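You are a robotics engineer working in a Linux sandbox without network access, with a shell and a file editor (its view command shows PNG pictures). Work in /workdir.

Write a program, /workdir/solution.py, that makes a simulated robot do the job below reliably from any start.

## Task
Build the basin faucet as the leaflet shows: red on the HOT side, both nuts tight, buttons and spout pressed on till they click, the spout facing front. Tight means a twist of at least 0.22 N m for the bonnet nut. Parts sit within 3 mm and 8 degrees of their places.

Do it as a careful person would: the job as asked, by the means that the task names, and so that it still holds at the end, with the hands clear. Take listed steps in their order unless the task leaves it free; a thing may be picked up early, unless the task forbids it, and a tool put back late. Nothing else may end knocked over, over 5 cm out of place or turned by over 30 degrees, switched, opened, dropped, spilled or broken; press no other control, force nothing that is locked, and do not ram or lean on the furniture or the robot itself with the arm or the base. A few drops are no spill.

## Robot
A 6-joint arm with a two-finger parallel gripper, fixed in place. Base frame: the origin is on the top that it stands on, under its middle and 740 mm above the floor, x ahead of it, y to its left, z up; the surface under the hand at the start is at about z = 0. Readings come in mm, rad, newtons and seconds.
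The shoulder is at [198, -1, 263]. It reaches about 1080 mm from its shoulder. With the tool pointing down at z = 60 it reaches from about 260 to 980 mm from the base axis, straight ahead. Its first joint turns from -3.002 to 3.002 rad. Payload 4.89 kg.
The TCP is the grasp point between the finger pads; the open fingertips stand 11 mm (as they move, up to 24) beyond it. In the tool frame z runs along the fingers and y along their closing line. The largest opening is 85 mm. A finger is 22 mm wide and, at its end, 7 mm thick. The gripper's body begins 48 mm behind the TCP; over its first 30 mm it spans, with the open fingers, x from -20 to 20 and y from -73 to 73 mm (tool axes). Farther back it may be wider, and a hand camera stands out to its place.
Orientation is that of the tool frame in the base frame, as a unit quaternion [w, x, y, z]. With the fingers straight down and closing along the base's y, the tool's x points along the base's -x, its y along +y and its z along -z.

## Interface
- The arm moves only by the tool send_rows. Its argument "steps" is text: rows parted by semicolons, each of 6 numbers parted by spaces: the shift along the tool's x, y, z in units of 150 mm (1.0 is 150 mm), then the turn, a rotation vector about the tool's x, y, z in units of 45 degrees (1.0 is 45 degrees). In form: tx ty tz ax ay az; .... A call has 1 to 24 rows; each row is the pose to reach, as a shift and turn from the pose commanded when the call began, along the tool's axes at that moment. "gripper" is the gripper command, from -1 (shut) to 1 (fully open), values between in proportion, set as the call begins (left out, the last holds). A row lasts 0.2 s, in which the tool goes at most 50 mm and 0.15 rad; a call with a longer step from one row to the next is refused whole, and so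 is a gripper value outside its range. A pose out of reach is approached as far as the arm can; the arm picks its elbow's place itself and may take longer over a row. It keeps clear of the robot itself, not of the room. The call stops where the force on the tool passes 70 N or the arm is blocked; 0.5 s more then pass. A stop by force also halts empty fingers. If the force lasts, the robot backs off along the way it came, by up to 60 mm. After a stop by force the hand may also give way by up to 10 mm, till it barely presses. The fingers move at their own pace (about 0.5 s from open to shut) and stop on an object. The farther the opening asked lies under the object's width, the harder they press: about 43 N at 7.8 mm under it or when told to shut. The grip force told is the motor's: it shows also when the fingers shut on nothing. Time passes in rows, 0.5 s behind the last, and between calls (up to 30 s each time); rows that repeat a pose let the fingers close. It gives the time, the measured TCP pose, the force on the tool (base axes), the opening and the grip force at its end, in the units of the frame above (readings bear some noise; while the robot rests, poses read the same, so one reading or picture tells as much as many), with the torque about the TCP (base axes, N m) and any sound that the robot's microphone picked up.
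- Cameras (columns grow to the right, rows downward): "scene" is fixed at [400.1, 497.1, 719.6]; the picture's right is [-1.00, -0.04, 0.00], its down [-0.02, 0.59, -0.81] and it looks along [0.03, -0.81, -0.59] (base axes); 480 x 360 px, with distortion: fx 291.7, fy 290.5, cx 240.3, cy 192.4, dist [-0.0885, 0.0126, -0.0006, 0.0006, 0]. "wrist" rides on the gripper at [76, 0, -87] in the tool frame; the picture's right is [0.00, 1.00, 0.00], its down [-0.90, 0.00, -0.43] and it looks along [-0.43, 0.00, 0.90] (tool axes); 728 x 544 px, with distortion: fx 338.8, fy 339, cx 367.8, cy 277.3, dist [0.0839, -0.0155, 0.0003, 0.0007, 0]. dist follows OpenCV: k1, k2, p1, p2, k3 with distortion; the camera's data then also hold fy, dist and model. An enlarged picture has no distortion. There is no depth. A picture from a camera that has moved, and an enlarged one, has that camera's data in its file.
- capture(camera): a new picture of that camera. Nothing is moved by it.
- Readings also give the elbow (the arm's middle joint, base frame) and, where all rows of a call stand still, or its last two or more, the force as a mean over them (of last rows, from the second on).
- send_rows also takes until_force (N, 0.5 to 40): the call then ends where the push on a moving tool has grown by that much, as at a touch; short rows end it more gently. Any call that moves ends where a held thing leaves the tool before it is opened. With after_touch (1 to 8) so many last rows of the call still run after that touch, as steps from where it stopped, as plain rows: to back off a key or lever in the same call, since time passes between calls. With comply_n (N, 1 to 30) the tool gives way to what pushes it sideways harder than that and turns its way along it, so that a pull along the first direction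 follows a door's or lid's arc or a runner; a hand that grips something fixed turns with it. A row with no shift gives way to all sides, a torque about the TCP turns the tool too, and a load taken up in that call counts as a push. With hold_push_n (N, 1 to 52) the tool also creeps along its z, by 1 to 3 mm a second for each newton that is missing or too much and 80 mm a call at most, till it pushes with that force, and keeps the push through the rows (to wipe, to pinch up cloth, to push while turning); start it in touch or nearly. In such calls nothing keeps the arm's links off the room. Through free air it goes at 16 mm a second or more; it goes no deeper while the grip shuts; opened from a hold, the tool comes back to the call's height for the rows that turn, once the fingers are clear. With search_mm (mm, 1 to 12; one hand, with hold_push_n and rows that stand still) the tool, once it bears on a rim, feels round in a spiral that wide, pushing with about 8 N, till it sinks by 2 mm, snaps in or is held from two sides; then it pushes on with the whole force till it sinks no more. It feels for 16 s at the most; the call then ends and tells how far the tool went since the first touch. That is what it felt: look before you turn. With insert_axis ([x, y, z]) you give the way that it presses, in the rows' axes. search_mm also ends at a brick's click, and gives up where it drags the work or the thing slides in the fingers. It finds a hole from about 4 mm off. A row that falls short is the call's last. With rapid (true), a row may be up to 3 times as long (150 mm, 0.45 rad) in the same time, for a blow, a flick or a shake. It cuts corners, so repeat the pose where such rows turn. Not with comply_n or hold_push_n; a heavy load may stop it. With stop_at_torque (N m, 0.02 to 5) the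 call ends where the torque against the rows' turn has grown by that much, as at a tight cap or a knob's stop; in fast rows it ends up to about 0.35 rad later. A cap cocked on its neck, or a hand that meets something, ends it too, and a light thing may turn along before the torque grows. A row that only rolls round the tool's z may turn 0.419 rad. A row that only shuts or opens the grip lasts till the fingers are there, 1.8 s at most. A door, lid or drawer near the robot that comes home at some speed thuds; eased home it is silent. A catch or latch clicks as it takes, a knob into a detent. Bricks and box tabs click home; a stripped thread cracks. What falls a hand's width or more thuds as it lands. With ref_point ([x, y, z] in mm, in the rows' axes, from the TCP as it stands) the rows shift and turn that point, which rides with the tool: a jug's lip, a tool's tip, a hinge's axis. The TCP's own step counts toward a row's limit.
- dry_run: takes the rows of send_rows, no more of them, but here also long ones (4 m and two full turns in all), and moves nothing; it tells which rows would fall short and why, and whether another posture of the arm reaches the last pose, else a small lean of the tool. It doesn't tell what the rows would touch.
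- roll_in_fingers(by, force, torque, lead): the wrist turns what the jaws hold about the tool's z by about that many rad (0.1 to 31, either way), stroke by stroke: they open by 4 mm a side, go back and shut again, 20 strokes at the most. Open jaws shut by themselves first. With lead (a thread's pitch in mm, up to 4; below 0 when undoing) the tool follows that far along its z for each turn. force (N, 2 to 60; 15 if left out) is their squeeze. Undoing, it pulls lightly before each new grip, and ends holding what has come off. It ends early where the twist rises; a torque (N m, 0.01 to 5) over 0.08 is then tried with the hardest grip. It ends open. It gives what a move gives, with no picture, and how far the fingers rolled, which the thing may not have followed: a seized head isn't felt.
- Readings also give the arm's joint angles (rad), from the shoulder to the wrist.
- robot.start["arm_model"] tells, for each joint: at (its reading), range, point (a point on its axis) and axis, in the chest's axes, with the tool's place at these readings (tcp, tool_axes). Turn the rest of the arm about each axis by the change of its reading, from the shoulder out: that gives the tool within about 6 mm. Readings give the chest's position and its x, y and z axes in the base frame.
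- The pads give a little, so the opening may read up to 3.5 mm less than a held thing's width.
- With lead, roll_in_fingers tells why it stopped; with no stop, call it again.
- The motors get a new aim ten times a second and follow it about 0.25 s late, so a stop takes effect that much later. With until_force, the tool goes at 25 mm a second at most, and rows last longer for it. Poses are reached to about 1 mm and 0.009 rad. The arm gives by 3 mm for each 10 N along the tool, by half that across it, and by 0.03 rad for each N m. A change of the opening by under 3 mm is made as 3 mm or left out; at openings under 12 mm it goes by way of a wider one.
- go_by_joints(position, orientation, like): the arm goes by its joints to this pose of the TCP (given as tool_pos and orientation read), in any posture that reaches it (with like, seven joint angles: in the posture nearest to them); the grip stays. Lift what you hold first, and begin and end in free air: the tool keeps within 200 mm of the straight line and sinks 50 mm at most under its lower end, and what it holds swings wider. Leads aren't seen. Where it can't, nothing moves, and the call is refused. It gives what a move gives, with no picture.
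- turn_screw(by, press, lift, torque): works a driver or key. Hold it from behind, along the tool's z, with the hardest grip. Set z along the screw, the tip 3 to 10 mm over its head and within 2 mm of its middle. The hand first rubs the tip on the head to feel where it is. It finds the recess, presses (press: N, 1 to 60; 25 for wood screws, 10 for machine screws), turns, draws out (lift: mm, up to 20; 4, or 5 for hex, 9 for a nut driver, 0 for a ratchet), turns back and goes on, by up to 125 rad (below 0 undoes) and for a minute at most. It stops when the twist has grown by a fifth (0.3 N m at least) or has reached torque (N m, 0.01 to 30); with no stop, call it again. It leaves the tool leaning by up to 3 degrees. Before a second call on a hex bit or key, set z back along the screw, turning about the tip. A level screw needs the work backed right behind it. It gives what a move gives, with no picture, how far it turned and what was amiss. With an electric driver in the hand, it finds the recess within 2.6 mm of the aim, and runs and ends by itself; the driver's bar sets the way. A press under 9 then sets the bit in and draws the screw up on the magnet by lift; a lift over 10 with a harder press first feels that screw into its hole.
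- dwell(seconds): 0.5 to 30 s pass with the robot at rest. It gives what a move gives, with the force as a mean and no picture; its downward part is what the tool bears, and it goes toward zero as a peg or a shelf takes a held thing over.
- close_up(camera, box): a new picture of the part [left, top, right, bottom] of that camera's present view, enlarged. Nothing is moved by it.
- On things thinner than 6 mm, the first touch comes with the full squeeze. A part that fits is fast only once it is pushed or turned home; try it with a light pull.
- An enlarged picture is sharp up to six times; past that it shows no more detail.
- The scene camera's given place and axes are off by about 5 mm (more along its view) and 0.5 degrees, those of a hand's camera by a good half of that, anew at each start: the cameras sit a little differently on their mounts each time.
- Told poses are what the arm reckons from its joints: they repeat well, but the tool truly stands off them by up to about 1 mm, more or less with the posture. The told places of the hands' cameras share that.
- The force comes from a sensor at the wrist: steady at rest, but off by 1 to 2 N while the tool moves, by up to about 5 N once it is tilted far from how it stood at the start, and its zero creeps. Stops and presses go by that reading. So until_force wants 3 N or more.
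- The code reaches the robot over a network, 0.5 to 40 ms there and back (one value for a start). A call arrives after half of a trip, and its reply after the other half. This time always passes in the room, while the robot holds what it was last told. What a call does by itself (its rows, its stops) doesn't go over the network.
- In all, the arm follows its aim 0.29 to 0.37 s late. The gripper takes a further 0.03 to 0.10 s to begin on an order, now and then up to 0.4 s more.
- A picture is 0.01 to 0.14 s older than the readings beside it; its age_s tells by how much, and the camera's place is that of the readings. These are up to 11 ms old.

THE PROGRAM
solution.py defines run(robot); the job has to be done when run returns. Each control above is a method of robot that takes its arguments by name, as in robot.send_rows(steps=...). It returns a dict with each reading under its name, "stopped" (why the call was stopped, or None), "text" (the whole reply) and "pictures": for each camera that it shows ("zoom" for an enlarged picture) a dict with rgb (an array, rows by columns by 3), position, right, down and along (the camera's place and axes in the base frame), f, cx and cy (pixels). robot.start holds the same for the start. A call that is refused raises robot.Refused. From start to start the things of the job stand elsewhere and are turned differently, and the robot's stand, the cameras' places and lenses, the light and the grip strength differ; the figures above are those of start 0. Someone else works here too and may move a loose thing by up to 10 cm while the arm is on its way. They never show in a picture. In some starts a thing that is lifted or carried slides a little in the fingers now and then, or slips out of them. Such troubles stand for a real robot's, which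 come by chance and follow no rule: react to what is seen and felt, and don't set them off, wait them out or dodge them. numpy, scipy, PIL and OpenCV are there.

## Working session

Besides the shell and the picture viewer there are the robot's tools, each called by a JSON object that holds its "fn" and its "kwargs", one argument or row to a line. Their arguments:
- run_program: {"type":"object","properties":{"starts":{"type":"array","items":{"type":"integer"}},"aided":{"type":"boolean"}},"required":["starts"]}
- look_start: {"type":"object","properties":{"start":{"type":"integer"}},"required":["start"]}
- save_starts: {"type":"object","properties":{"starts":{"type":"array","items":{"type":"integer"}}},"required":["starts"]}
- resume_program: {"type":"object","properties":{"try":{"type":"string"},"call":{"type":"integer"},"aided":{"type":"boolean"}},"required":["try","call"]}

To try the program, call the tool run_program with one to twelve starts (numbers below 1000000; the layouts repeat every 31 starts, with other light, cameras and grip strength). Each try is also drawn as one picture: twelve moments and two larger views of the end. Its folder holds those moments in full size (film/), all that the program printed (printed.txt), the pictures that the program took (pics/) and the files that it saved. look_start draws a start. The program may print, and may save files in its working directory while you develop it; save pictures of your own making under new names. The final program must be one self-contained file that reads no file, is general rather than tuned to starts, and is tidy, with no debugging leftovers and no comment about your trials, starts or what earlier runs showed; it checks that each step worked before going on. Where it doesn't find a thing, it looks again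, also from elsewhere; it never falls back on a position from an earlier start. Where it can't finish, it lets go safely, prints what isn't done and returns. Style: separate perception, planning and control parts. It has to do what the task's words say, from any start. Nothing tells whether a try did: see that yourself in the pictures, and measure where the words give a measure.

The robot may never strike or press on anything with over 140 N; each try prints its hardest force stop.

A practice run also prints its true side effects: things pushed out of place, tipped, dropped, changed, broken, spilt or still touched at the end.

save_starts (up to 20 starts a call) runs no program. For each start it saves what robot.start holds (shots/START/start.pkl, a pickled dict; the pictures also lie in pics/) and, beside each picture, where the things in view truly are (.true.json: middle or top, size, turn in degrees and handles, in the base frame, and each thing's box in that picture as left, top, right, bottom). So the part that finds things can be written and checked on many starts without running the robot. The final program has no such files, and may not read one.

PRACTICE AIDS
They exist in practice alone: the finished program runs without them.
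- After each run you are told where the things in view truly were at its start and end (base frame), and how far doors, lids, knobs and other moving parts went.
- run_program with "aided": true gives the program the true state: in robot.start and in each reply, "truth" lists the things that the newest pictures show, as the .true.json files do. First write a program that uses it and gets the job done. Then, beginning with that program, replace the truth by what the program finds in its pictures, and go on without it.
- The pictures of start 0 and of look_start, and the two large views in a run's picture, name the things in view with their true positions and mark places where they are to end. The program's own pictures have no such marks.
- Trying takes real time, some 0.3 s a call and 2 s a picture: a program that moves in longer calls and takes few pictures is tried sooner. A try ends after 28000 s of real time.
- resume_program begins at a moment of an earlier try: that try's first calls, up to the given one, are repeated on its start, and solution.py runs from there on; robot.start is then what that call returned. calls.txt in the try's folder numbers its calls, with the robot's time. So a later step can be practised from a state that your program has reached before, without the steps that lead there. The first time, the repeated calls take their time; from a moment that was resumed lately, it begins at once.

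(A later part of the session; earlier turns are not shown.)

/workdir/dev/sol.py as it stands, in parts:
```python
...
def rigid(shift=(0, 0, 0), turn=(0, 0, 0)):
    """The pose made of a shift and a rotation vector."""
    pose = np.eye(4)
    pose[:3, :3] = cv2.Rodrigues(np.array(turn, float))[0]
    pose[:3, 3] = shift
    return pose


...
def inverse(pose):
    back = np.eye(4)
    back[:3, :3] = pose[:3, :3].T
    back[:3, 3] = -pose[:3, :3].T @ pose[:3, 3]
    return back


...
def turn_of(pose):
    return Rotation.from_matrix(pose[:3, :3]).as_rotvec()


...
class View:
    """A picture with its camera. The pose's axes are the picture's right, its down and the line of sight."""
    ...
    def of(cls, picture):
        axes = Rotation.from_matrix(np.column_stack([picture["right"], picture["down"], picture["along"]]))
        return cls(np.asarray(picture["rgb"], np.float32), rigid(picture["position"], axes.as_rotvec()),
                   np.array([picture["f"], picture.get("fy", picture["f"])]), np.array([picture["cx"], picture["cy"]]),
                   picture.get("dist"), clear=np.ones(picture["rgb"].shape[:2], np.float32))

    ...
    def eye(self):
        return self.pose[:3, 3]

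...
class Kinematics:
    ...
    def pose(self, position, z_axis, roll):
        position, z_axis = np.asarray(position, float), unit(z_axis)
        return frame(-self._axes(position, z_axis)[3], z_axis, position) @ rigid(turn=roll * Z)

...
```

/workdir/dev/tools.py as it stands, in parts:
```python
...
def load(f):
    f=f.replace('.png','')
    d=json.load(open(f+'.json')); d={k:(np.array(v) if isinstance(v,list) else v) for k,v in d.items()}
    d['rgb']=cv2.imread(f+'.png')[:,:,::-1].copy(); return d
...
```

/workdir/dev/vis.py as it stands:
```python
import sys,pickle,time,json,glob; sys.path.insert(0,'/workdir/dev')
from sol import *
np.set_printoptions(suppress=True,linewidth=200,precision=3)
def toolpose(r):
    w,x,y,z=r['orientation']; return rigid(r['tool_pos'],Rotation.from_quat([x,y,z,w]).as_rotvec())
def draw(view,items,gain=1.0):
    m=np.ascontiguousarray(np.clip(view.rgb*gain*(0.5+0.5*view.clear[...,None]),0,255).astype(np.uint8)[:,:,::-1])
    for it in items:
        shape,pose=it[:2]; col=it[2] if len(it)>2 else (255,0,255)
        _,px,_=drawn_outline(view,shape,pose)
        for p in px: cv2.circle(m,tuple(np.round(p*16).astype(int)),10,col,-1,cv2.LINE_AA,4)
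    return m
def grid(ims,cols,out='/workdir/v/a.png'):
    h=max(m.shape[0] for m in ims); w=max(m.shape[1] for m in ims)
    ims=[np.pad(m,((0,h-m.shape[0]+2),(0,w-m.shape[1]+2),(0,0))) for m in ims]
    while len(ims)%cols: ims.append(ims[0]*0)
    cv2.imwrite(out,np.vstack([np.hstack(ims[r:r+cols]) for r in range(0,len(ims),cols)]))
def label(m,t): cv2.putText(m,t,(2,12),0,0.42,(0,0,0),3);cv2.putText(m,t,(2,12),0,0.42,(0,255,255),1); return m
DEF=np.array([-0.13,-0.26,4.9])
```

```bash
cd /workdir; head -8 runs/008*/printed.txt; cat > /tmp/m.py <<'EOF'
import sys; sys.path.insert(0,'/workdir/dev')
from vis import *
log=pickle.load(open(glob.glob('runs/008*/log.pkl')[0],'rb'))
Rm=rigid(turn=[-0.3485,-0.3485,1.5428])[:3,:3]
A=[];b=[]
for r,pic in log:
    v=View.of(pic); R=v.pose[:3,:3]@Rm.T; d=v.eye-r['tool_pos']; A.append(np.c_[R,np.eye(3)]); b.append(d)
A=np.vstack(A); b=np.concatenate(b); x=np.linalg.lstsq(A[:,:5],b,rcond=None)[0]; print(x); print((A[:,:5]@x-b).reshape(-1,3).T.round(2))
print(np.array([turn_of(inverse(toolpose(r))@View.of(p).pose) for r,p in log]).T.round(4))
for r,p in log[:12]: print(r['joint angles'],r['tool_pos'],r['chest position'])
EOF
python3 /tmp/m.py
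```

```text
sweep [-0.2 -0.2 -0.6] [0.001 0.002 0.   ] [-0.4  0.7  0.4] [ 76.99   0.15 -86.46]
dwell [-0.2 -0.3 -0.4] [0.003 0.001 0.   ] [0.  0.5 0.1] [ 76.92   0.16 -86.7 ]
dwell [-0.2 -0.3 -0.4] [0.003 0.001 0.   ] [ 0.   0.6 -0.1] [ 76.92   0.16 -86.6 ]
fix [-0.3 -0.2  0.4] [0.003 0.001 0.   ] [ 0.4  0.  -0.1] [ 76.78   0.15 -86.8 ]
fix [-0.1 -0.3 -0.6] [-0.01  -0.003  0.   ] [-0.3  0.8  0.3] [ 76.86  -0.14 -87.25]
fix [0.  0.8 0.3] [0.003 0.003 0.   ] [0.6 0.5 0.1] [ 76.73   0.01 -86.96]
step [0.3, 0, 0] [ 0.4 -0.5  0.3] [ 0.003 -0.003  0.   ] [0.  0.4 0.7] [ 76.97  -0.1  -86.74]
step [0.3, 0, 0] [ 0.3  0.7 -0.8] [ 0.003 -0.003  0.   ] [0.6 0.4 0.3] [ 76.69  -0.12 -86.74]
[ 76.305   0.175 -86.714  -0.431   0.425]
[[ 0.2   0.06  0.07 -0.04  0.1   0.02  0.05 -0.12  0.15  0.01 -0.08 -0.16 -0.02  0.05  0.05 -0.02 -0.11 -0.25 -0.18 -0.23  0.18 -0.    0.13  0.15]
 [-0.27 -0.16 -0.16 -0.02 -0.03 -0.04  0.08  0.26  0.21 -0.12 -0.17 -0.2   0.18 -0.04  0.19  0.    0.06 -0.03  0.21  0.24 -0.03 -0.28 -0.11  0.23]
 [ 0.48  0.14  0.24  0.02 -0.42 -0.06 -0.09 -0.06  0.45 -0.11  0.06 -0.11  0.09  0.16  0.06  0.05  0.05 -0.06  0.04 -0.15  0.04 -0.31 -0.15 -0.36]]
[[-0.347 -0.346 -0.346 -0.347 -0.348 -0.347 -0.349 -0.349 -0.348 -0.349 -0.347 -0.348 -0.347 -0.347 -0.348 -0.349 -0.348 -0.348 -0.35  -0.35  -0.351 -0.35  -0.35  -0.351]
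 [-0.346 -0.348 -0.347 -0.348 -0.346 -0.346 -0.349 -0.348 -0.345 -0.346 -0.346 -0.346 -0.346 -0.347 -0.348 -0.35  -0.352 -0.347 -0.348 -0.347 -0.351 -0.349 -0.35  -0.35 ]
 [ 1.542  1.54   1.54   1.54   1.54   1.54   1.54   1.54   1.54   1.54   1.54   1.54   1.54   1.541  1.541  1.539  1.541  1.541  1.541  1.54   1.541  1.542  1.541  1.541]]
[-0.731, 0.243, 0.0, 1.876, 2.115, 1.571, 0.0] [548.8, -258.2, 229.4] [-0.2, -0.0, 262.9]
[-0.731, 0.243, 0.0, 1.874, 2.114, 1.571, -0.002] [548.8, -258.3, 229.6] [-0.2, -0.0, 262.9]
[-0.731, 0.243, 0.0, 1.874, 2.114, 1.571, -0.002] [548.8, -258.3, 229.6] [-0.2, -0.0, 262.9]
[-0.731, 0.241, 0.0, 1.873, 2.112, 1.571, -0.002] [548.7, -258.2, 230.4] [-0.2, -0.0, 262.9]
[-0.728, 0.239, 0.0, 1.883, 2.131, 1.576, 0.0] [548.9, -258.3, 229.4] [-0.2, -0.0, 262.9]
[-0.73, 0.243, 0.0, 1.873, 2.108, 1.571, 0.0] [549.0, -257.2, 230.3] [-0.2, -0.0, 262.9]
[-0.731, 0.241, 0.0, 1.876, 2.119, 1.567, -0.003] [549.7, -258.5, 230.3] [-0.2, -0.0, 262.9]
[-0.73, 0.243, 0.0, 1.878, 2.122, 1.567, -0.002] [549.9, -257.3, 229.2] [-0.2, -0.0, 262.9]
[-0.726, 0.244, 0.0, 1.871, 2.114, 1.58, 0.003] [549.9, -258.3, 230.5] [-0.2, -0.0, 262.9]
[-0.731, 0.239, 0.0, 1.88, 2.121, 1.567, -0.002] [549.1, -257.3, 230.3] [-0.2, -0.0, 262.9]
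[-0.731, 0.244, 0.0, 1.873, 2.112, 1.571, -0.002] [548.6, -258.2, 229.2] [-0.2, -0.0, 262.9]
[-0.73, 0.281, 0.0, 1.913, 2.197, 1.574, 0.0] [548.6, -258.2, 200.5] [-0.2, -0.0, 262.9]
```

```bash
cd /workdir && ls -la . src dev runs && wc -l src/* && cat src/00_head.py src/10_shapes.py
```

```text
.:
total 80
drwxr-xr-x  9 agent agent  4096 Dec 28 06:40 .
drwxr-xr-x 22 root  root   4096 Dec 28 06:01 ..
drwxr-xr-x  2 agent agent  4096 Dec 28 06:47 dev
drwxr-xr-x  2 agent agent  4096 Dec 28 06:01 pics
drwxr-xr-x  9 agent agent  4096 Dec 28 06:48 runs
drwxr-xr-x 33 agent agent  4096 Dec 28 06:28 shots
-rw-r--r--  1 agent agent 44912 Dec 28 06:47 solution.py
drwxr-xr-x  2 agent agent  4096 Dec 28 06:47 src
drwxr-xr-x  3 agent agent  4096 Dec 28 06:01 start0
drwxr-xr-x  2 agent agent  4096 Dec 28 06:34 v

dev:
total 80
drwxr-xr-x 2 agent agent  4096 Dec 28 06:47 .
drwxr-xr-x 9 agent agent  4096 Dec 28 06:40 ..
-rw-r--r-- 1 agent agent  2040 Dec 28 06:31 base.py
-rw-r--r-- 1 agent agent  2332 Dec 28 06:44 collect.py
-rwxr-xr-x 1 agent agent   328 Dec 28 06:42 mk.sh
-rw-r--r-- 1 agent agent   797 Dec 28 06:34 mont.py
-rw-r--r-- 1 agent agent 43429 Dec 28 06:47 sol.py
-rw-r--r-- 1 agent agent  1483 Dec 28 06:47 t1.py
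-rw-r--r-- 1 agent agent  2222 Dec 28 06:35 tools.py
-rw-r--r-- 1 agent agent  1120 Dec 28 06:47 vis.py

runs:
total 36
drwxr-xr-x 9 agent agent 4096 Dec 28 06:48 .
drwxr-xr-x 9 agent agent 4096 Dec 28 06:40 ..
drwxr-xr-x 3 agent agent 4096 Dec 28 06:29 003_start7
drwxr-xr-x 4 agent agent 4096 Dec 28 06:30 004_start7
drwxr-xr-x 4 agent agent 4096 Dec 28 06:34 005_start7
drwxr-xr-x 4 agent agent 4096 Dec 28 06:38 006_start7
drwxr-xr-x 4 agent agent 4096 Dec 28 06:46 007_start31
drwxr-xr-x 4 agent agent 4096 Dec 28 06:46 007_start47
drwxr-xr-x 4 agent agent 4096 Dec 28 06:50 008_start31

src:
total 64
drwxr-xr-x 2 agent agent  4096 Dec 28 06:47 .
drwxr-xr-x 9 agent agent  4096 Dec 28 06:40 ..
-rw-r--r-- 1 agent agent  2641 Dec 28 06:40 00_head.py
-rw-r--r-- 1 agent agent 13185 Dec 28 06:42 10_shapes.py
-rw-r--r-- 1 agent agent  7017 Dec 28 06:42 20_view.py
-rw-r--r-- 1 agent agent  5844 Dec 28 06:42 30_overhead.py
-rw-r--r-- 1 agent agent  7801 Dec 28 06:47 35_fit.py
-rw-r--r-- 1 agent agent  5231 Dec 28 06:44 50_kinematics.py
-rw-r--r-- 1 agent agent  1710 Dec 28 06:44 70_arm.py
   95 src/00_head.py
  260 src/10_shapes.py
  134 src/20_view.py
  112 src/30_overhead.py
  149 src/35_fit.py
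   94 src/50_kinematics.py
   44 src/70_arm.py
  888 total
"""Builds the basin faucet as its leaflet shows. Lengths are in mm, angles in rad, forces in N."""
from dataclasses import dataclass, field
from functools import cached_property

import cv2
import numpy as np
from scipy.spatial.transform import Rotation

# =====================================================================================================================
# Geometry: poses are 4 x 4 matrices
# =====================================================================================================================

X, Y, Z = np.eye(3)


def rigid(shift=(0, 0, 0), turn=(0, 0, 0)):
    """The pose made of a shift and a rotation vector."""
    pose = np.eye(4)
    pose[:3, :3] = cv2.Rodrigues(np.array(turn, float))[0]
    pose[:3, 3] = shift
    return pose


def frame(x_axis, z_axis, origin=(0, 0, 0)):
    """The pose with this z axis and an x axis as near as can be to the given one."""
    z = unit(z_axis)
    y = unit(np.cross(z, x_axis))
    pose = np.eye(4)
    pose[:3] = np.column_stack([np.cross(y, z), y, z, origin])
    return pose


def inverse(pose):
    back = np.eye(4)
    back[:3, :3] = pose[:3, :3].T
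    back[:3, 3] = -pose[:3, :3].T @ pose[:3, 3]
    return back


def carry(pose, points):
    return np.asarray(points, float) @ pose[:3, :3].T + pose[:3, 3]


def shifted(pose, shift):
    """The pose moved along the axes of its parent frame."""
    moved = pose.copy()
    moved[:3, 3] += shift
    return moved


def turn_of(pose):
    return Rotation.from_matrix(pose[:3, :3]).as_rotvec()


def blend(start, end, share):
    """The pose at this share of the straight way from start to end."""
    step = inverse(start) @ end
    return start @ rigid(share * step[:3, 3], share * turn_of(step))


def unit(vectors):
    vectors = np.asarray(vectors, float)
    return vectors / np.maximum(np.linalg.norm(vectors, axis=-1, keepdims=True), 1e-9)


def heading(vector):
    return np.arctan2(vector[1], vector[0])


def level(angle):
    return np.array([np.cos(angle), np.sin(angle), 0.0])


def wrap(angle, period=2 * np.pi):
    return (angle + period / 2) % period - period / 2


def angle_between(first, second):
    return float(np.arccos(np.clip(unit(first) @ unit(second), -1, 1)))


def gap(first, second):
    """Level distance between the origins of two poses."""
    return float(np.linalg.norm(first[:2, 3] - second[:2, 3]))


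def lattice(xs, ys, zs):
    return np.stack(np.meshgrid(xs, ys, zs, indexing="ij"), -1).reshape(-1, 3).astype(float)


def ramp(values, low, high):
    """0 at low, 1 at high, straight in between."""
    return np.clip((values - low) / (high - low), 0, 1)


# =====================================================================================================================
# Models: the solids that pictures are compared with and that the hand has to keep clear of
# =====================================================================================================================


class Turned:
    """A solid of revolution. Its profile runs anticlockwise in (radius, height); a corner may name the material
    from there on, and a fourth entry marks a crease that shows in pictures."""

    def __init__(self, *profile, pose=None):
        self.pose = np.eye(4) if pose is None else pose
        self.corners = np.array([corner[:2] for corner in profile], float)
        self.creases = np.array([len(corner) > 3 for corner in profile])
        self.materials = []
        for corner in profile:
            self.materials.append(corner[2] if len(corner) > 2 and corner[2] else self.materials[-1])
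        self.spans = np.roll(self.corners, -1, 0) - self.corners
        self.normals = unit(self.spans[:, ::-1] * [1, -1])
        self.low = self.corners[:, 1].min() - 1
        mirrored = [((self.corners * [side, 1] + [30, -self.low]) * 10).round().astype(np.int32) for side in (1, -1)]
        section = np.zeros((int((self.corners[:, 1].max() + 1 - self.low) * 10), 600), np.uint8)
        for half in mirrored:
            cv2.fillPoly(section, [half], 1)
        self.section = cv2.erode(section, np.ones((5, 5), np.uint8))[:, 300:] > 0

    def contains(self, points):
        rows = np.clip((points[..., 2] - self.low) * 10, 0, len(self.section) - 1).astype(int)
        columns = np.minimum(np.hypot(points[..., 0], points[..., 1]) * 10, 299).astype(int)
        return self.section[rows, columns]

    def _along(self, index, spacing):
        count = max(1, round(np.linalg.norm(self.spans[index]) / spacing))
        return self.corners[index] + np.outer((np.arange(count) + 0.5) / count, self.spans[index])

    @staticmethod
    def _ring(radius, spacing):
        angles = np.linspace(0, 2 * np.pi, max(8, round(2 * np.pi * radius / spacing)), endpoint=False)
        return np.column_stack([np.cos(angles), np.sin(angles), 0 * angles])

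    def outline(self, eye, spacing):
        """Points and tangents of the creases and of the silhouette, as seen from the eye."""
        points, tangents = [np.zeros((0, 3))], [np.zeros((0, 3))]
        for index, (radius, height) in enumerate(self.corners):
            if radius > 0:
                out = self._ring(radius, spacing)
                ring = radius * out + height * Z
                before, after = (((eye - ring) * (n[0] * out + n[1] * Z)).sum(1) > 0
                                 for n in self.normals[[index - 1, index]])
                shown = before | after if self.creases[index] else before ^ after
                points.append(ring[shown])
                tangents.append(np.cross(Z, out[shown]))
            outward, upward = self.normals[index]
            if outward > 0.05:
                radii, heights = self._along(index, spacing).T
                cosine = (radii - upward * (eye[2] - heights) / outward) / max(np.hypot(*eye[:2]), 1e-6)
                shown = np.abs(cosine) < 0.97
                for side in (1, -1):
                    angles = heading(eye) + side * np.arccos(cosine[shown])
                    out = np.column_stack([np.cos(angles), np.sin(angles), 0 * angles])
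                    points.append(radii[shown, None] * out + heights[shown, None] * Z)
                    tangents.append(self.spans[index, 0] * out + self.spans[index, 1] * Z)
        return np.vstack(points), unit(np.vstack(tangents))

    def skin(self, spacing):
        """Points of the surface, their normals times their areas, and their materials."""
        points, normals, materials = [], [], []
        for index, normal in enumerate(self.normals):
            circles = self._along(index, spacing)
            for radius, height in circles[circles[:, 0] > 0]:
                out = self._ring(radius, spacing)
                area = 2 * np.pi * radius / len(out) * np.linalg.norm(self.spans[index]) / len(circles)
                points.append(radius * out + height * Z)
                normals.append(area * (normal[0] * out + normal[1] * Z))
                materials += [self.materials[index]] * len(out)
        return np.vstack(points), np.vstack(normals), np.array(materials)


class Pipe:
    """A bent chrome tube whose axis lies in the x-z plane."""

    def __init__(self, path, radius):
        self.path, self.radius, self.pose = np.array(path, float), radius, np.eye(4)

    def _axis(self, spacing):
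        run = np.r_[0, np.cumsum(np.linalg.norm(np.diff(self.path, axis=0), axis=1))]
        at = np.arange(spacing / 2, run[-1], spacing)
        points = np.column_stack([np.interp(at, run, coordinate) for coordinate in self.path.T])
        return points, unit(np.gradient(points, axis=0))

    def contains(self, points):
        inside = np.zeros(points.shape[:-1], bool)
        near = np.abs(points[..., 1]) < self.radius
        apart = np.linalg.norm(points[near][:, None] - self._axis(5)[0], axis=-1).min(1)
        inside[near] = apart < self.radius - 0.5
        return inside

    def outline(self, eye, spacing):
        points, tangents = self._axis(spacing)
        aside = self.radius * unit(np.cross(tangents, eye - points))
        return np.vstack([points + aside, points - aside]), np.vstack([tangents, tangents])

    def skin(self, spacing):
        points, tangents = self._axis(2 * spacing)
        angles = np.linspace(0, 2 * np.pi, 12, endpoint=False)
        normals = np.vstack([np.cos(a) * Y + np.sin(a) * np.cross(Y, tangents) for a in angles])
        area = 2 * np.pi * self.radius / len(angles) * 2 * spacing
        return np.tile(points, (12, 1)) + self.radius * normals, area * normals, np.full(len(normals), "chrome")


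class Slab:
    """A block about the z axis; the straight stretches of its upper edges show in pictures."""

    def __init__(self, length, width, bottom, top, material, rounding=0):
        self.half, self.bottom, self.top = np.array([length, width]) / 2, bottom, top
        self.material, self.rounding, self.pose = material, rounding, np.eye(4)

    def contains(self, points):
        return ((np.abs(points[..., :2]) < self.half - 0.3).all(-1)
                & (points[..., 2] > self.bottom) & (points[..., 2] < self.top - 0.3))

    def outline(self, eye, spacing):
        a, b = self.half
        xs, ys = (np.arange(self.rounding + 2 - h, h - self.rounding - 2, 2 * spacing) for h in self.half)
        long, short = lattice(xs, [-b, b], [self.top]), lattice([-a, a], ys, [self.top])
        return np.vstack([long, short]), np.vstack([np.tile(X, (len(long), 1)), np.tile(Y, (len(short), 1))])

    def skin(self, spacing):
        points = lattice(*(np.arange(3 - h, h - 2, 3 * spacing) for h in self.half), [self.top])
        return points, np.tile(9 * spacing ** 2 * Z, (len(points), 1)), np.full(len(points), self.material)


class Shape:
    """Several solids that make one thing."""

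    def __init__(self, *solids, spacing=1.2):
        self.solids, self.spacing = solids, spacing

    @cached_property
    def skin(self):
        pieces = [(solid.pose, *solid.skin(2.0)) for solid in self.solids]
        return (np.vstack([carry(pose, points) for pose, points, _, _ in pieces]),
                np.vstack([normals @ pose[:3, :3].T for pose, _, normals, _ in pieces]),
                np.concatenate([materials for _, _, _, materials in pieces]))

    @cached_property
    def middle(self):
        return (self.skin[0].min(0) + self.skin[0].max(0)) / 2

    @cached_property
    def radius(self):
        return np.linalg.norm(self.skin[0] - self.middle, axis=1).max()

    def hides(self, points, eye, depth=None):
        """Which points the shape covers from the eye."""
        steps = np.geomspace(0.6, depth or 2 * self.radius, 48)
        rays = points[:, None] + steps[:, None] * unit(eye - points)[:, None]
        return np.any([solid.contains(carry(inverse(solid.pose), rays)).any(1) for solid in self.solids], 0)

    def outline(self, eye):
        pieces = [(solid.pose, *solid.outline(carry(inverse(solid.pose), eye), self.spacing)) for solid in self.solids]
        points = np.vstack([carry(pose, points) for pose, points, _ in pieces])
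        tangents = np.vstack([tangents @ pose[:3, :3].T for pose, _, tangents in pieces])
        shown = ~self.hides(points, eye)
        return points[shown], tangents[shown]

    def face(self, eye, most=260):
        """Points of the surface that the eye sees, with their apparent areas and their materials."""
        points, normals, materials = self.skin
        areas = (normals * unit(eye - points)).sum(1)
        chosen = np.flatnonzero(areas > 0.15 * np.linalg.norm(normals, axis=1))
        chosen = chosen[np.linspace(0, len(chosen) - 1, min(most, len(chosen))).astype(int)]
        chosen = chosen[~self.hides(points[chosen], eye)]
        return points[chosen], areas[chosen], materials[chosen]


CREASE = True


def cartridge_shape(colour):
    return Shape(Turned((0, 0, colour), (8, 0), (9, 1), (9, 26, "brass"), (12.5, 26, None, CREASE),
                        (12.5, 29, None, CREASE), (8.5, 29, colour, CREASE), (8.5, 46), (7.5, 47),
                        (4, 47, "brass", CREASE), (4, 73), (3, 74), (0, 74)))


def button_shape(colour):
    return Shape(Turned((0, 9, "any"), (4.3, 9), (4.3, 0, colour, CREASE), (9, 0), (9, 10), (8.5, 13.5), (5, 14.7),
                        (0, 15.2)), spacing=0.8)


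def handle_shape():
    hub = Turned((4.3, 0, "white", CREASE), (10.5, 0), (10.5, 17), (9.5, 18), (4.3, 18, "any", CREASE))
    arms = [Turned((0, 9, "white"), (3.8, 9), (5.7, 23.5), (5.7, 26), (3.3, 28.5), (0, 28.5),
                   pose=frame(Z, level(k * np.pi / 2), 11 * Z)) for k in range(4)]
    return Shape(hub, *arms)


def spout_shape():
    bend = [(40 - 40 * np.cos(a), 0, 106 + 40 * np.sin(a)) for a in np.linspace(0, np.pi, 9)]
    socket = Turned((7.8, 0, "chrome"), (12.5, 0), (12.5, 24, None, CREASE), (9.5, 34, None, CREASE), (7.8, 34))
    nozzle = Turned((0, 0, "chrome"), (10, 0), (10, 14, None, CREASE), (0, 14), pose=rigid((80, 0, 82)))
    return Shape(socket, nozzle, Pipe([(0, 0, 34), *bend, (80, 0, 96)], 8), spacing=2.0)


BOSS_X = {"red": -52.0, "blue": 52.0}
PLATE_TOP, BOSS_TOP, SPIGOT_TOP, GUIDE_TOP = 50.0, 64.0, 78.0, 55.0
SPIGOT_AT, GUIDE_AT = (0.0, -6.0), (0.0, 18.0)

# The body's x runs from HOT to COLD, its y to the back.
BODY = Shape(
    Slab(160, 54, 28, PLATE_TOP, "any", rounding=28),
    *(Turned((9.5, 40, "any"), (13.3, 40), (13.3, PLATE_TOP, "brass"), (13.3, BOSS_TOP - 1), (12.5, BOSS_TOP),
             (9.5, BOSS_TOP, "any", CREASE), pose=rigid((x, 0, 0))) for x in BOSS_X.values()),
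    Turned((0, 40, "brass"), (7.5, 40), (7.5, SPIGOT_TOP - 1.2), (6.3, SPIGOT_TOP), (0, SPIGOT_TOP),
           pose=rigid((*SPIGOT_AT, 0))))
RACK = Shape(
    Slab(210, 55, 0, 22, "wood"),
    *(Turned((9.5, 21.9, "any"), (10, 21.9), (10, 22), (9.5, 22, None, CREASE), pose=rigid((x, 0, 0)))
      for x in (-78.75, -26.25)))
RACK_ROD_X, RACK_PEG_X, RACK_TOP = 26.25, 78.75, 22.0

SHAPES = {
    "red cartridge": cartridge_shape("red"),
    "blue cartridge": cartridge_shape("blue"),
    "nut": Shape(Turned((13.5, 0, "brass", CREASE), (18, 0), (18, 13.3), (17.3, 14), (9, 14, "any", CREASE),
                        (9, 10.5), (13.5, 10.5))),
    "cover": Shape(Turned((20, 0, "chrome", CREASE), (22.5, 0), (22.5, 22), (20.5, 27.5), (16, 32), (11, 34),
                          (9, 34, "any", CREASE), (9, 31), (20, 22))),
    "handle": handle_shape(),
    "red button": button_shape("red"),
    "blue button": button_shape("blue"),
    "seal": Shape(Turned((7.8, 1, "rubber"), (8.8, 0), (11.5, 0), (12.5, 1), (12.5, 8), (11.5, 9), (8.8, 9),
                         (7.8, 8)), spacing=1.0),
    "spout": spout_shape(),
    "rod": Shape(Turned((0, 0, "chrome"), (2, 0), (2, 100), (4.5, 100), (6.5, 103), (6.5, 114), (3.8, 118), (0, 118))),
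}


def fingertip(opening):
    """How far the fingertips stand beyond the TCP."""
    return float(np.sqrt(57.15 ** 2 - (opening / 2 - 5) ** 2) - 32.5)


def hand_boxes(opening):
    """The hand as boxes in the tool frame, each as its lowest and its highest corner; the two pads come first."""
    tip, inner = fingertip(opening), opening / 2
    finger = [((-11, inner, tip - 37.5), (11, inner + 7, tip)),
              ((-7, inner + 7, tip - 38), (7, inner + 13, tip - 7)),
              ((-14, inner + 1, tip - 47), (14, inner + 14, tip - 38)),
              ((-14, inner + 10, tip - 62), (14, inner + 33, tip - 43)),
              ((-20, min(inner, 8), -60), (20, inner + 36, tip - 58))]
    mirrored = [((a[0], -b[1], a[2]), (b[0], -a[1], b[2])) for a, b in finger]
    rest = [((-20, -74, -98), (20, 74, -48)), ((-38, -38, -200), (38, 38, -98)), ((-58, -15, -121), (-33, 15, -79)),
            ((38, -15, -124), (100, 15, -81))]
    return np.array([box for pair in zip(finger, mirrored) for box in pair] + rest, float)


def box_corners(box):
    return lattice(*box.T)
```

```bash
cd /workdir && cat src/20_view.py src/30_overhead.py
```

```text
# =====================================================================================================================
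# Perception: pictures
# =====================================================================================================================

DIRECTIONS = 12


@dataclass
class View:
    """A picture with its camera. The pose's axes are the picture's right, its down and the line of sight."""
    rgb: np.ndarray
    pose: np.ndarray
    focal: np.ndarray
    centre: np.ndarray
    distortion: np.ndarray = None
    table_colour: np.ndarray = None
    clear: np.ndarray = None

    @classmethod
    def of(cls, picture):
        axes = Rotation.from_matrix(np.column_stack([picture["right"], picture["down"], picture["along"]]))
        return cls(np.asarray(picture["rgb"], np.float32), rigid(picture["position"], axes.as_rotvec()),
                   np.array([picture["f"], picture.get("fy", picture["f"])]), np.array([picture["cx"], picture["cy"]]),
                   picture.get("dist"), clear=np.ones(picture["rgb"].shape[:2], np.float32))

    @property
    def eye(self):
        return self.pose[:3, 3]

    def project(self, points, camera=None):
        camera = self.pose if camera is None else camera
        local = (np.asarray(points, float) - camera[:3, 3]) @ camera[:3, :3]
        flat = local[..., :2] / np.maximum(local[..., 2:], 1e-3)
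        if self.distortion is not None:
            k1, k2, p1, p2, k3 = self.distortion
            x, y = np.clip(flat[..., 0], -2, 2), np.clip(flat[..., 1], -2, 2)
            r2 = np.minimum(x * x + y * y, 2.4)
            flat = flat * (1 + r2 * (k1 + r2 * (k2 + r2 * k3)))[..., None] + np.stack(
                [2 * p1 * x * y + p2 * (r2 + 2 * x * x), 2 * p2 * x * y + p1 * (r2 + 2 * y * y)], -1)
        return np.clip(flat * self.focal + self.centre, -1e4, 1e4)

    def rays(self, pixels):
        pixels = np.asarray(pixels, float).reshape(-1, 2)
        flat = (pixels - self.centre) / self.focal
        if self.distortion is not None:
            flat = cv2.undistortPoints(flat[:, None], np.eye(3), np.asarray(self.distortion, float))[:, 0]
        return np.column_stack([flat, np.ones(len(flat))]) @ self.pose[:3, :3].T

    def on_level(self, pixels, height):
        """Where the rays of these pixels meet a level plane."""
        rays = self.rays(pixels)
        return self.eye + rays * ((height - self.eye[2]) / np.minimum(rays[:, 2], -1e-3))[:, None]

    def scale_at(self, point):
        """Pixels for each mm."""
        return self.focal[0] / max((point - self.eye) @ self.pose[:3, 2], 1.0)

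    def shows(self, points):
        pixels = self.project(np.reshape(points, (-1, 1, 3)))
        return sample(self.clear, pixels, cv2.BORDER_CONSTANT)[:, 0] > 0.9

    def cover(self, points, margin):
        """Marks the hull of these points, widened by so many mm, as not showing the work."""
        hull = cv2.convexHull(self.project(points).round().astype(np.int32))
        cv2.fillConvexPoly(self.clear, hull, 0)
        cv2.polylines(self.clear, [hull], True, 0, 1 + min(200, int(2 * margin * self.scale_at(points.mean(0)))))

    def window(self, point, radius, scale):
        """The surroundings of a point, redrawn as by a camera that looks straight at it with so many px a mm."""
        half = int(radius * scale)
        window = View(None, frame(self.pose[:3, 0], point - self.eye, self.eye),
                      np.full(2, scale * np.linalg.norm(point - self.eye)), np.full(2, float(half)),
                      table_colour=self.table_colour)
        grid = np.dstack(np.meshgrid(*[np.arange(2 * half + 1)] * 2))
        pixels = self.project(self.eye + window.rays(grid)).reshape(grid.shape)
        shrink = self.scale_at(point) / scale
        source = cv2.GaussianBlur(self.rgb, (0, 0), 0.4 * shrink) if shrink > 1.3 else self.rgb
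        window.rgb = sample(source, pixels, cv2.BORDER_REPLICATE, cv2.INTER_CUBIC).clip(0, 255)
        window.clear = sample(self.clear, pixels, cv2.BORDER_CONSTANT)
        return window

    @cached_property
    def smooth(self):
        return cv2.GaussianBlur(self.rgb, (0, 0), 0.9)

    @cached_property
    def colour(self):
        """For each pixel the logarithms of red over green, of blue over green, and of green."""
        red, green, blue = cv2.split(np.log(self.smooth + 8))
        return np.dstack([red - green, blue - green, green])

    def learn_table_colour(self, otherwise):
        colours = self.colour[::3, ::3].reshape(-1, 3)
        green = colours[(colours[:, 0] + colours[:, 1] < -0.16) & (colours[:, 0] < 0) & (np.abs(colours[:, 1] + 0.25) < 0.25)]
        self.table_colour = np.median(green, 0) if len(green) > 0.08 * len(colours) else otherwise

    @cached_property
    def materials(self):
        """For each material, how much each pixel looks like it, from 0 to 1."""
        warm, cool, light = cv2.split((self.colour - self.table_colour).astype(np.float32))
        table = ramp(warm, 0.17, 0.08) * ramp(np.abs(cool), 0.35, 0.2)
        neutral = ramp(warm, 0.05, 0.13) * ramp(warm, 0.5, 0.38) * ramp(cool, -0.12, 0.02)
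        glint = ramp(self.smooth[..., 1], 205, 235)
        return {
            "any": np.ones_like(warm),
            "table": table,
            "wood": ramp(warm, 0.3, 0.42) * ramp(warm, 1.15, 0.95) * ramp(cool, 0.15, 0.03) * ramp(cool, -0.75, -0.55),
            "red": ramp(warm, 0.6, 0.95) * ramp(cool, -0.55, -0.25),
            "blue": ramp(cool, 0.35, 0.55) * ramp(warm, 0.2, 0.05),
            "brass": np.maximum(ramp(cool, -0.2, -0.5), 0.8 * glint),
            "white": neutral * ramp(light, -0.7, -0.3),
            "chrome": np.maximum(0.6, neutral) * ramp(cool, -0.6, -0.35) * ramp(warm, 1.1, 0.8) * ramp(cool, 0.6, 0.4),
            "rubber": np.maximum(neutral, 0.4) * ramp(light, 0.0, -0.4) * ramp(warm, 0.6, 0.4) * ramp(np.abs(cool), 0.55, 0.35),
        }

    @cached_property
    def edges(self):
        """For each direction, how clearly each pixel lies on an edge that faces that way, from 0 to 1."""
        brightness = cv2.GaussianBlur(self.smooth.mean(2), (0, 0), 2)[..., None] + 25
        dx, dy = (cv2.Sobel(self.smooth, cv2.CV_32F, *order, scale=1 / 8) / brightness for order in ((1, 0), (0, 1)))
        dx, dy = (d - 0.5 * d.mean(2, keepdims=True) for d in (dx, dy))
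        xx, xy, yy = (dx * dx).sum(2), (dx * dy).sum(2), (dy * dy).sum(2)
        facing = 0.5 * np.arctan2(2 * xy, xx - yy)
        strength = np.sqrt(np.hypot(xx - yy, 2 * xy))
        ridge = strength / (cv2.dilate(strength, np.ones((3, 3), np.uint8)) + 1e-6)
        edge = ramp(strength, 0.006, 0.035) * ramp(ridge, 0.6, 0.9)
        return np.stack([edge * ramp(np.abs(wrap(facing - k * np.pi / DIRECTIONS, np.pi)), 0.5, 0.2)
                         for k in range(DIRECTIONS)]).astype(np.float32)


def sample(image, pixels, border=cv2.BORDER_REPLICATE, interpolation=cv2.INTER_LINEAR):
    return cv2.remap(image, pixels.astype(np.float32), None, interpolation, borderMode=border)


# =====================================================================================================================
# Perception: finding the large things by their colours
# =====================================================================================================================

# Each pattern lists places on or round a thing and the material to be seen there; "-" asks for anything else.
BODY_PATTERN = (
    ("wood", np.vstack([lattice(np.arange(-95, 96, 19), [-45, 38, 45], [28]), lattice([-97, -89, 89, 97], [-30, 0, 30], [28])])),
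    ("-wood", lattice([-73, -28, -16, 16, 28], [-18, -8, 8, 18], [PLATE_TOP])),
    ("-table", lattice(np.arange(-72, 73, 24), [-16, 0, 16], [PLATE_TOP])),
    ("table", np.vstack([lattice(np.arange(-90, 91, 30), [-72, 72], [10]), lattice([-128, 128], [-45, -28, 28, 45], [10])])),
)
BOSS_PATTERN = (("brass", np.array([x * X + 11.5 * level(a) + (BOSS_TOP - 2) * Z
                                    for x in BOSS_X.values() for a in np.arange(10) * np.pi / 5])),)
RACK_PATTERN = (
    ("wood", lattice(np.arange(-99, 100, 11), [-21, 21], [RACK_TOP])),
    ("wood", lattice([-99, -56, -48, -4, 4], [-12, 0, 12], [RACK_TOP])),
    ("-wood", lattice(np.arange(-90, 91, 15), [-41, 41], [10])),
    ("-wood", lattice([-118, 118], [-18, 0, 18], [10])),
)
LEAFLET_HALF, LEAFLET_HEIGHT, LEAFLET_LEAN, LEAFLET_DEPTH = 210.0, 265.0, 128.0, 193.0


def on_leaflet(xs, shares):
    """Points of the leaflet's face; its frame lies in the middle of the foot of that face, with y to the back."""
    return np.array([(x, share * LEAFLET_LEAN, share * LEAFLET_HEIGHT) for x in xs for share in shares])


LEAFLET_PATTERN = (
    ("white", on_leaflet(np.arange(-200, 201, 20), [0.03, 0.08])),
    ("table", lattice(np.arange(-200, 201, 20), [-9, -20], [0])),
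    ("white", on_leaflet([-203, -195], [0.03, 0.08, 0.14])),
    ("white", on_leaflet([195, 203], [0.03, 0.08, 0.14])),
    ("table", on_leaflet([-232, -220], [0.0, 0.03, 0.06])),
    ("table", on_leaflet([220, 232], [0.0, 0.03, 0.06])),
)


class Overhead:
    """Several views merged into maps of the materials on level planes."""

    def __init__(self, views, middle, radius, cell):
        self.views, self.cell = views, cell
        self.axis = np.arange(-radius, radius + 1, cell)
        self.cells = lattice(middle[0] + self.axis, middle[1] + self.axis, [0]).reshape(len(self.axis), -1, 3)
        self.layers = {}

    def layer(self, material, height):
        if material.startswith("-"):
            return 1 - self.layer(material[1:], height)
        if (material, height) not in self.layers:
            total, weight = 0.02 * 0.4, 0.02
            for view in self.views:
                points = self.cells + height * Z
                pixels = view.project(points)
                trust = sample(view.clear, pixels, cv2.BORDER_CONSTANT) * unit(view.eye - points)[..., 2] ** 4
                total, weight = total + trust * sample(view.materials[material], pixels), weight + trust
            self.layers[material, height] = (total / weight).astype(np.float32)
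        return self.layers[material, height]

    def find(self, pattern, headings, allowed, count=1):
        """The best places of a pattern among the allowed cells, as pairs of score and pose."""
        places = np.argwhere(allowed)
        if not len(places):
            return []
        scores = np.ones((len(headings), len(places)), np.float32)
        for row, angle in zip(scores, headings):
            for material, points in pattern:
                steps = (carry(rigid(turn=angle * Z), points)[:, :2] / self.cell).round().astype(int)
                seen = 0
                for step, height in zip(steps, points[:, 2]):
                    i, j = np.clip(places + step, 0, len(self.axis) - 1).T
                    seen = seen + self.layer(material, round(height))[i, j]
                row *= seen / len(points)
        found, best = [], scores.max(0)
        while len(found) < count and best.max() > 0:
            place = best.argmax()
            found.append((best[place] ** (1 / len(pattern)),
                          rigid(self.cells[tuple(places[place])], headings[scores[:, place].argmax()] * Z)))
            best[np.linalg.norm(places - places[place], axis=1) * self.cell < 120] = 0
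        return found

    def near(self, material, height, radius, share):
        """The cells round which at least this share is of the material."""
        size = int(2 * radius / self.cell) | 1
        return cv2.blur(self.layer(material, height), (size, size)) > share


def body_guesses(views):
    """Where the faucet's body may stand, judged from afar; the likeliest first."""
    overhead = Overhead(views, (0, 0), 1100, 8)
    distance = np.linalg.norm(overhead.cells, axis=-1)
    allowed = overhead.near("table", 10, 170, 0.25) & (distance > 250) & (distance < 1000)
    return [pose for _, pose in overhead.find(BODY_PATTERN, np.radians(np.arange(0, 180, 10)), allowed, 4)]


def find_body(view, near):
    """The body's rough pose from a view above it, with the red word on the HOT side; None if it isn't there."""
    overhead = Overhead([view], near, 400, 3)
    found = overhead.find(BODY_PATTERN + BOSS_PATTERN, np.radians(np.arange(0, 180, 3)),
                          overhead.near("wood", 28, 55, 0.2) & (overhead.layer("table", 50) < 0.5))
    if not found or found[0][0] < 0.6:
        return None

    def lettering(pose):
        hot, cold = (view.project(carry(pose, lattice(x + np.arange(-22, 23, 2), [-43, -39, -35], [28]))[None])
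                     for x in BOSS_X.values())
        hot, cold = sample(view.colour, hot).mean((0, 1)), sample(view.colour, cold).mean((0, 1))
        return hot[0] - cold[0] + cold[1] - hot[1]

    return max((found[0][1] @ rigid(turn=angle * Z) for angle in (0, np.pi)), key=lettering)
```

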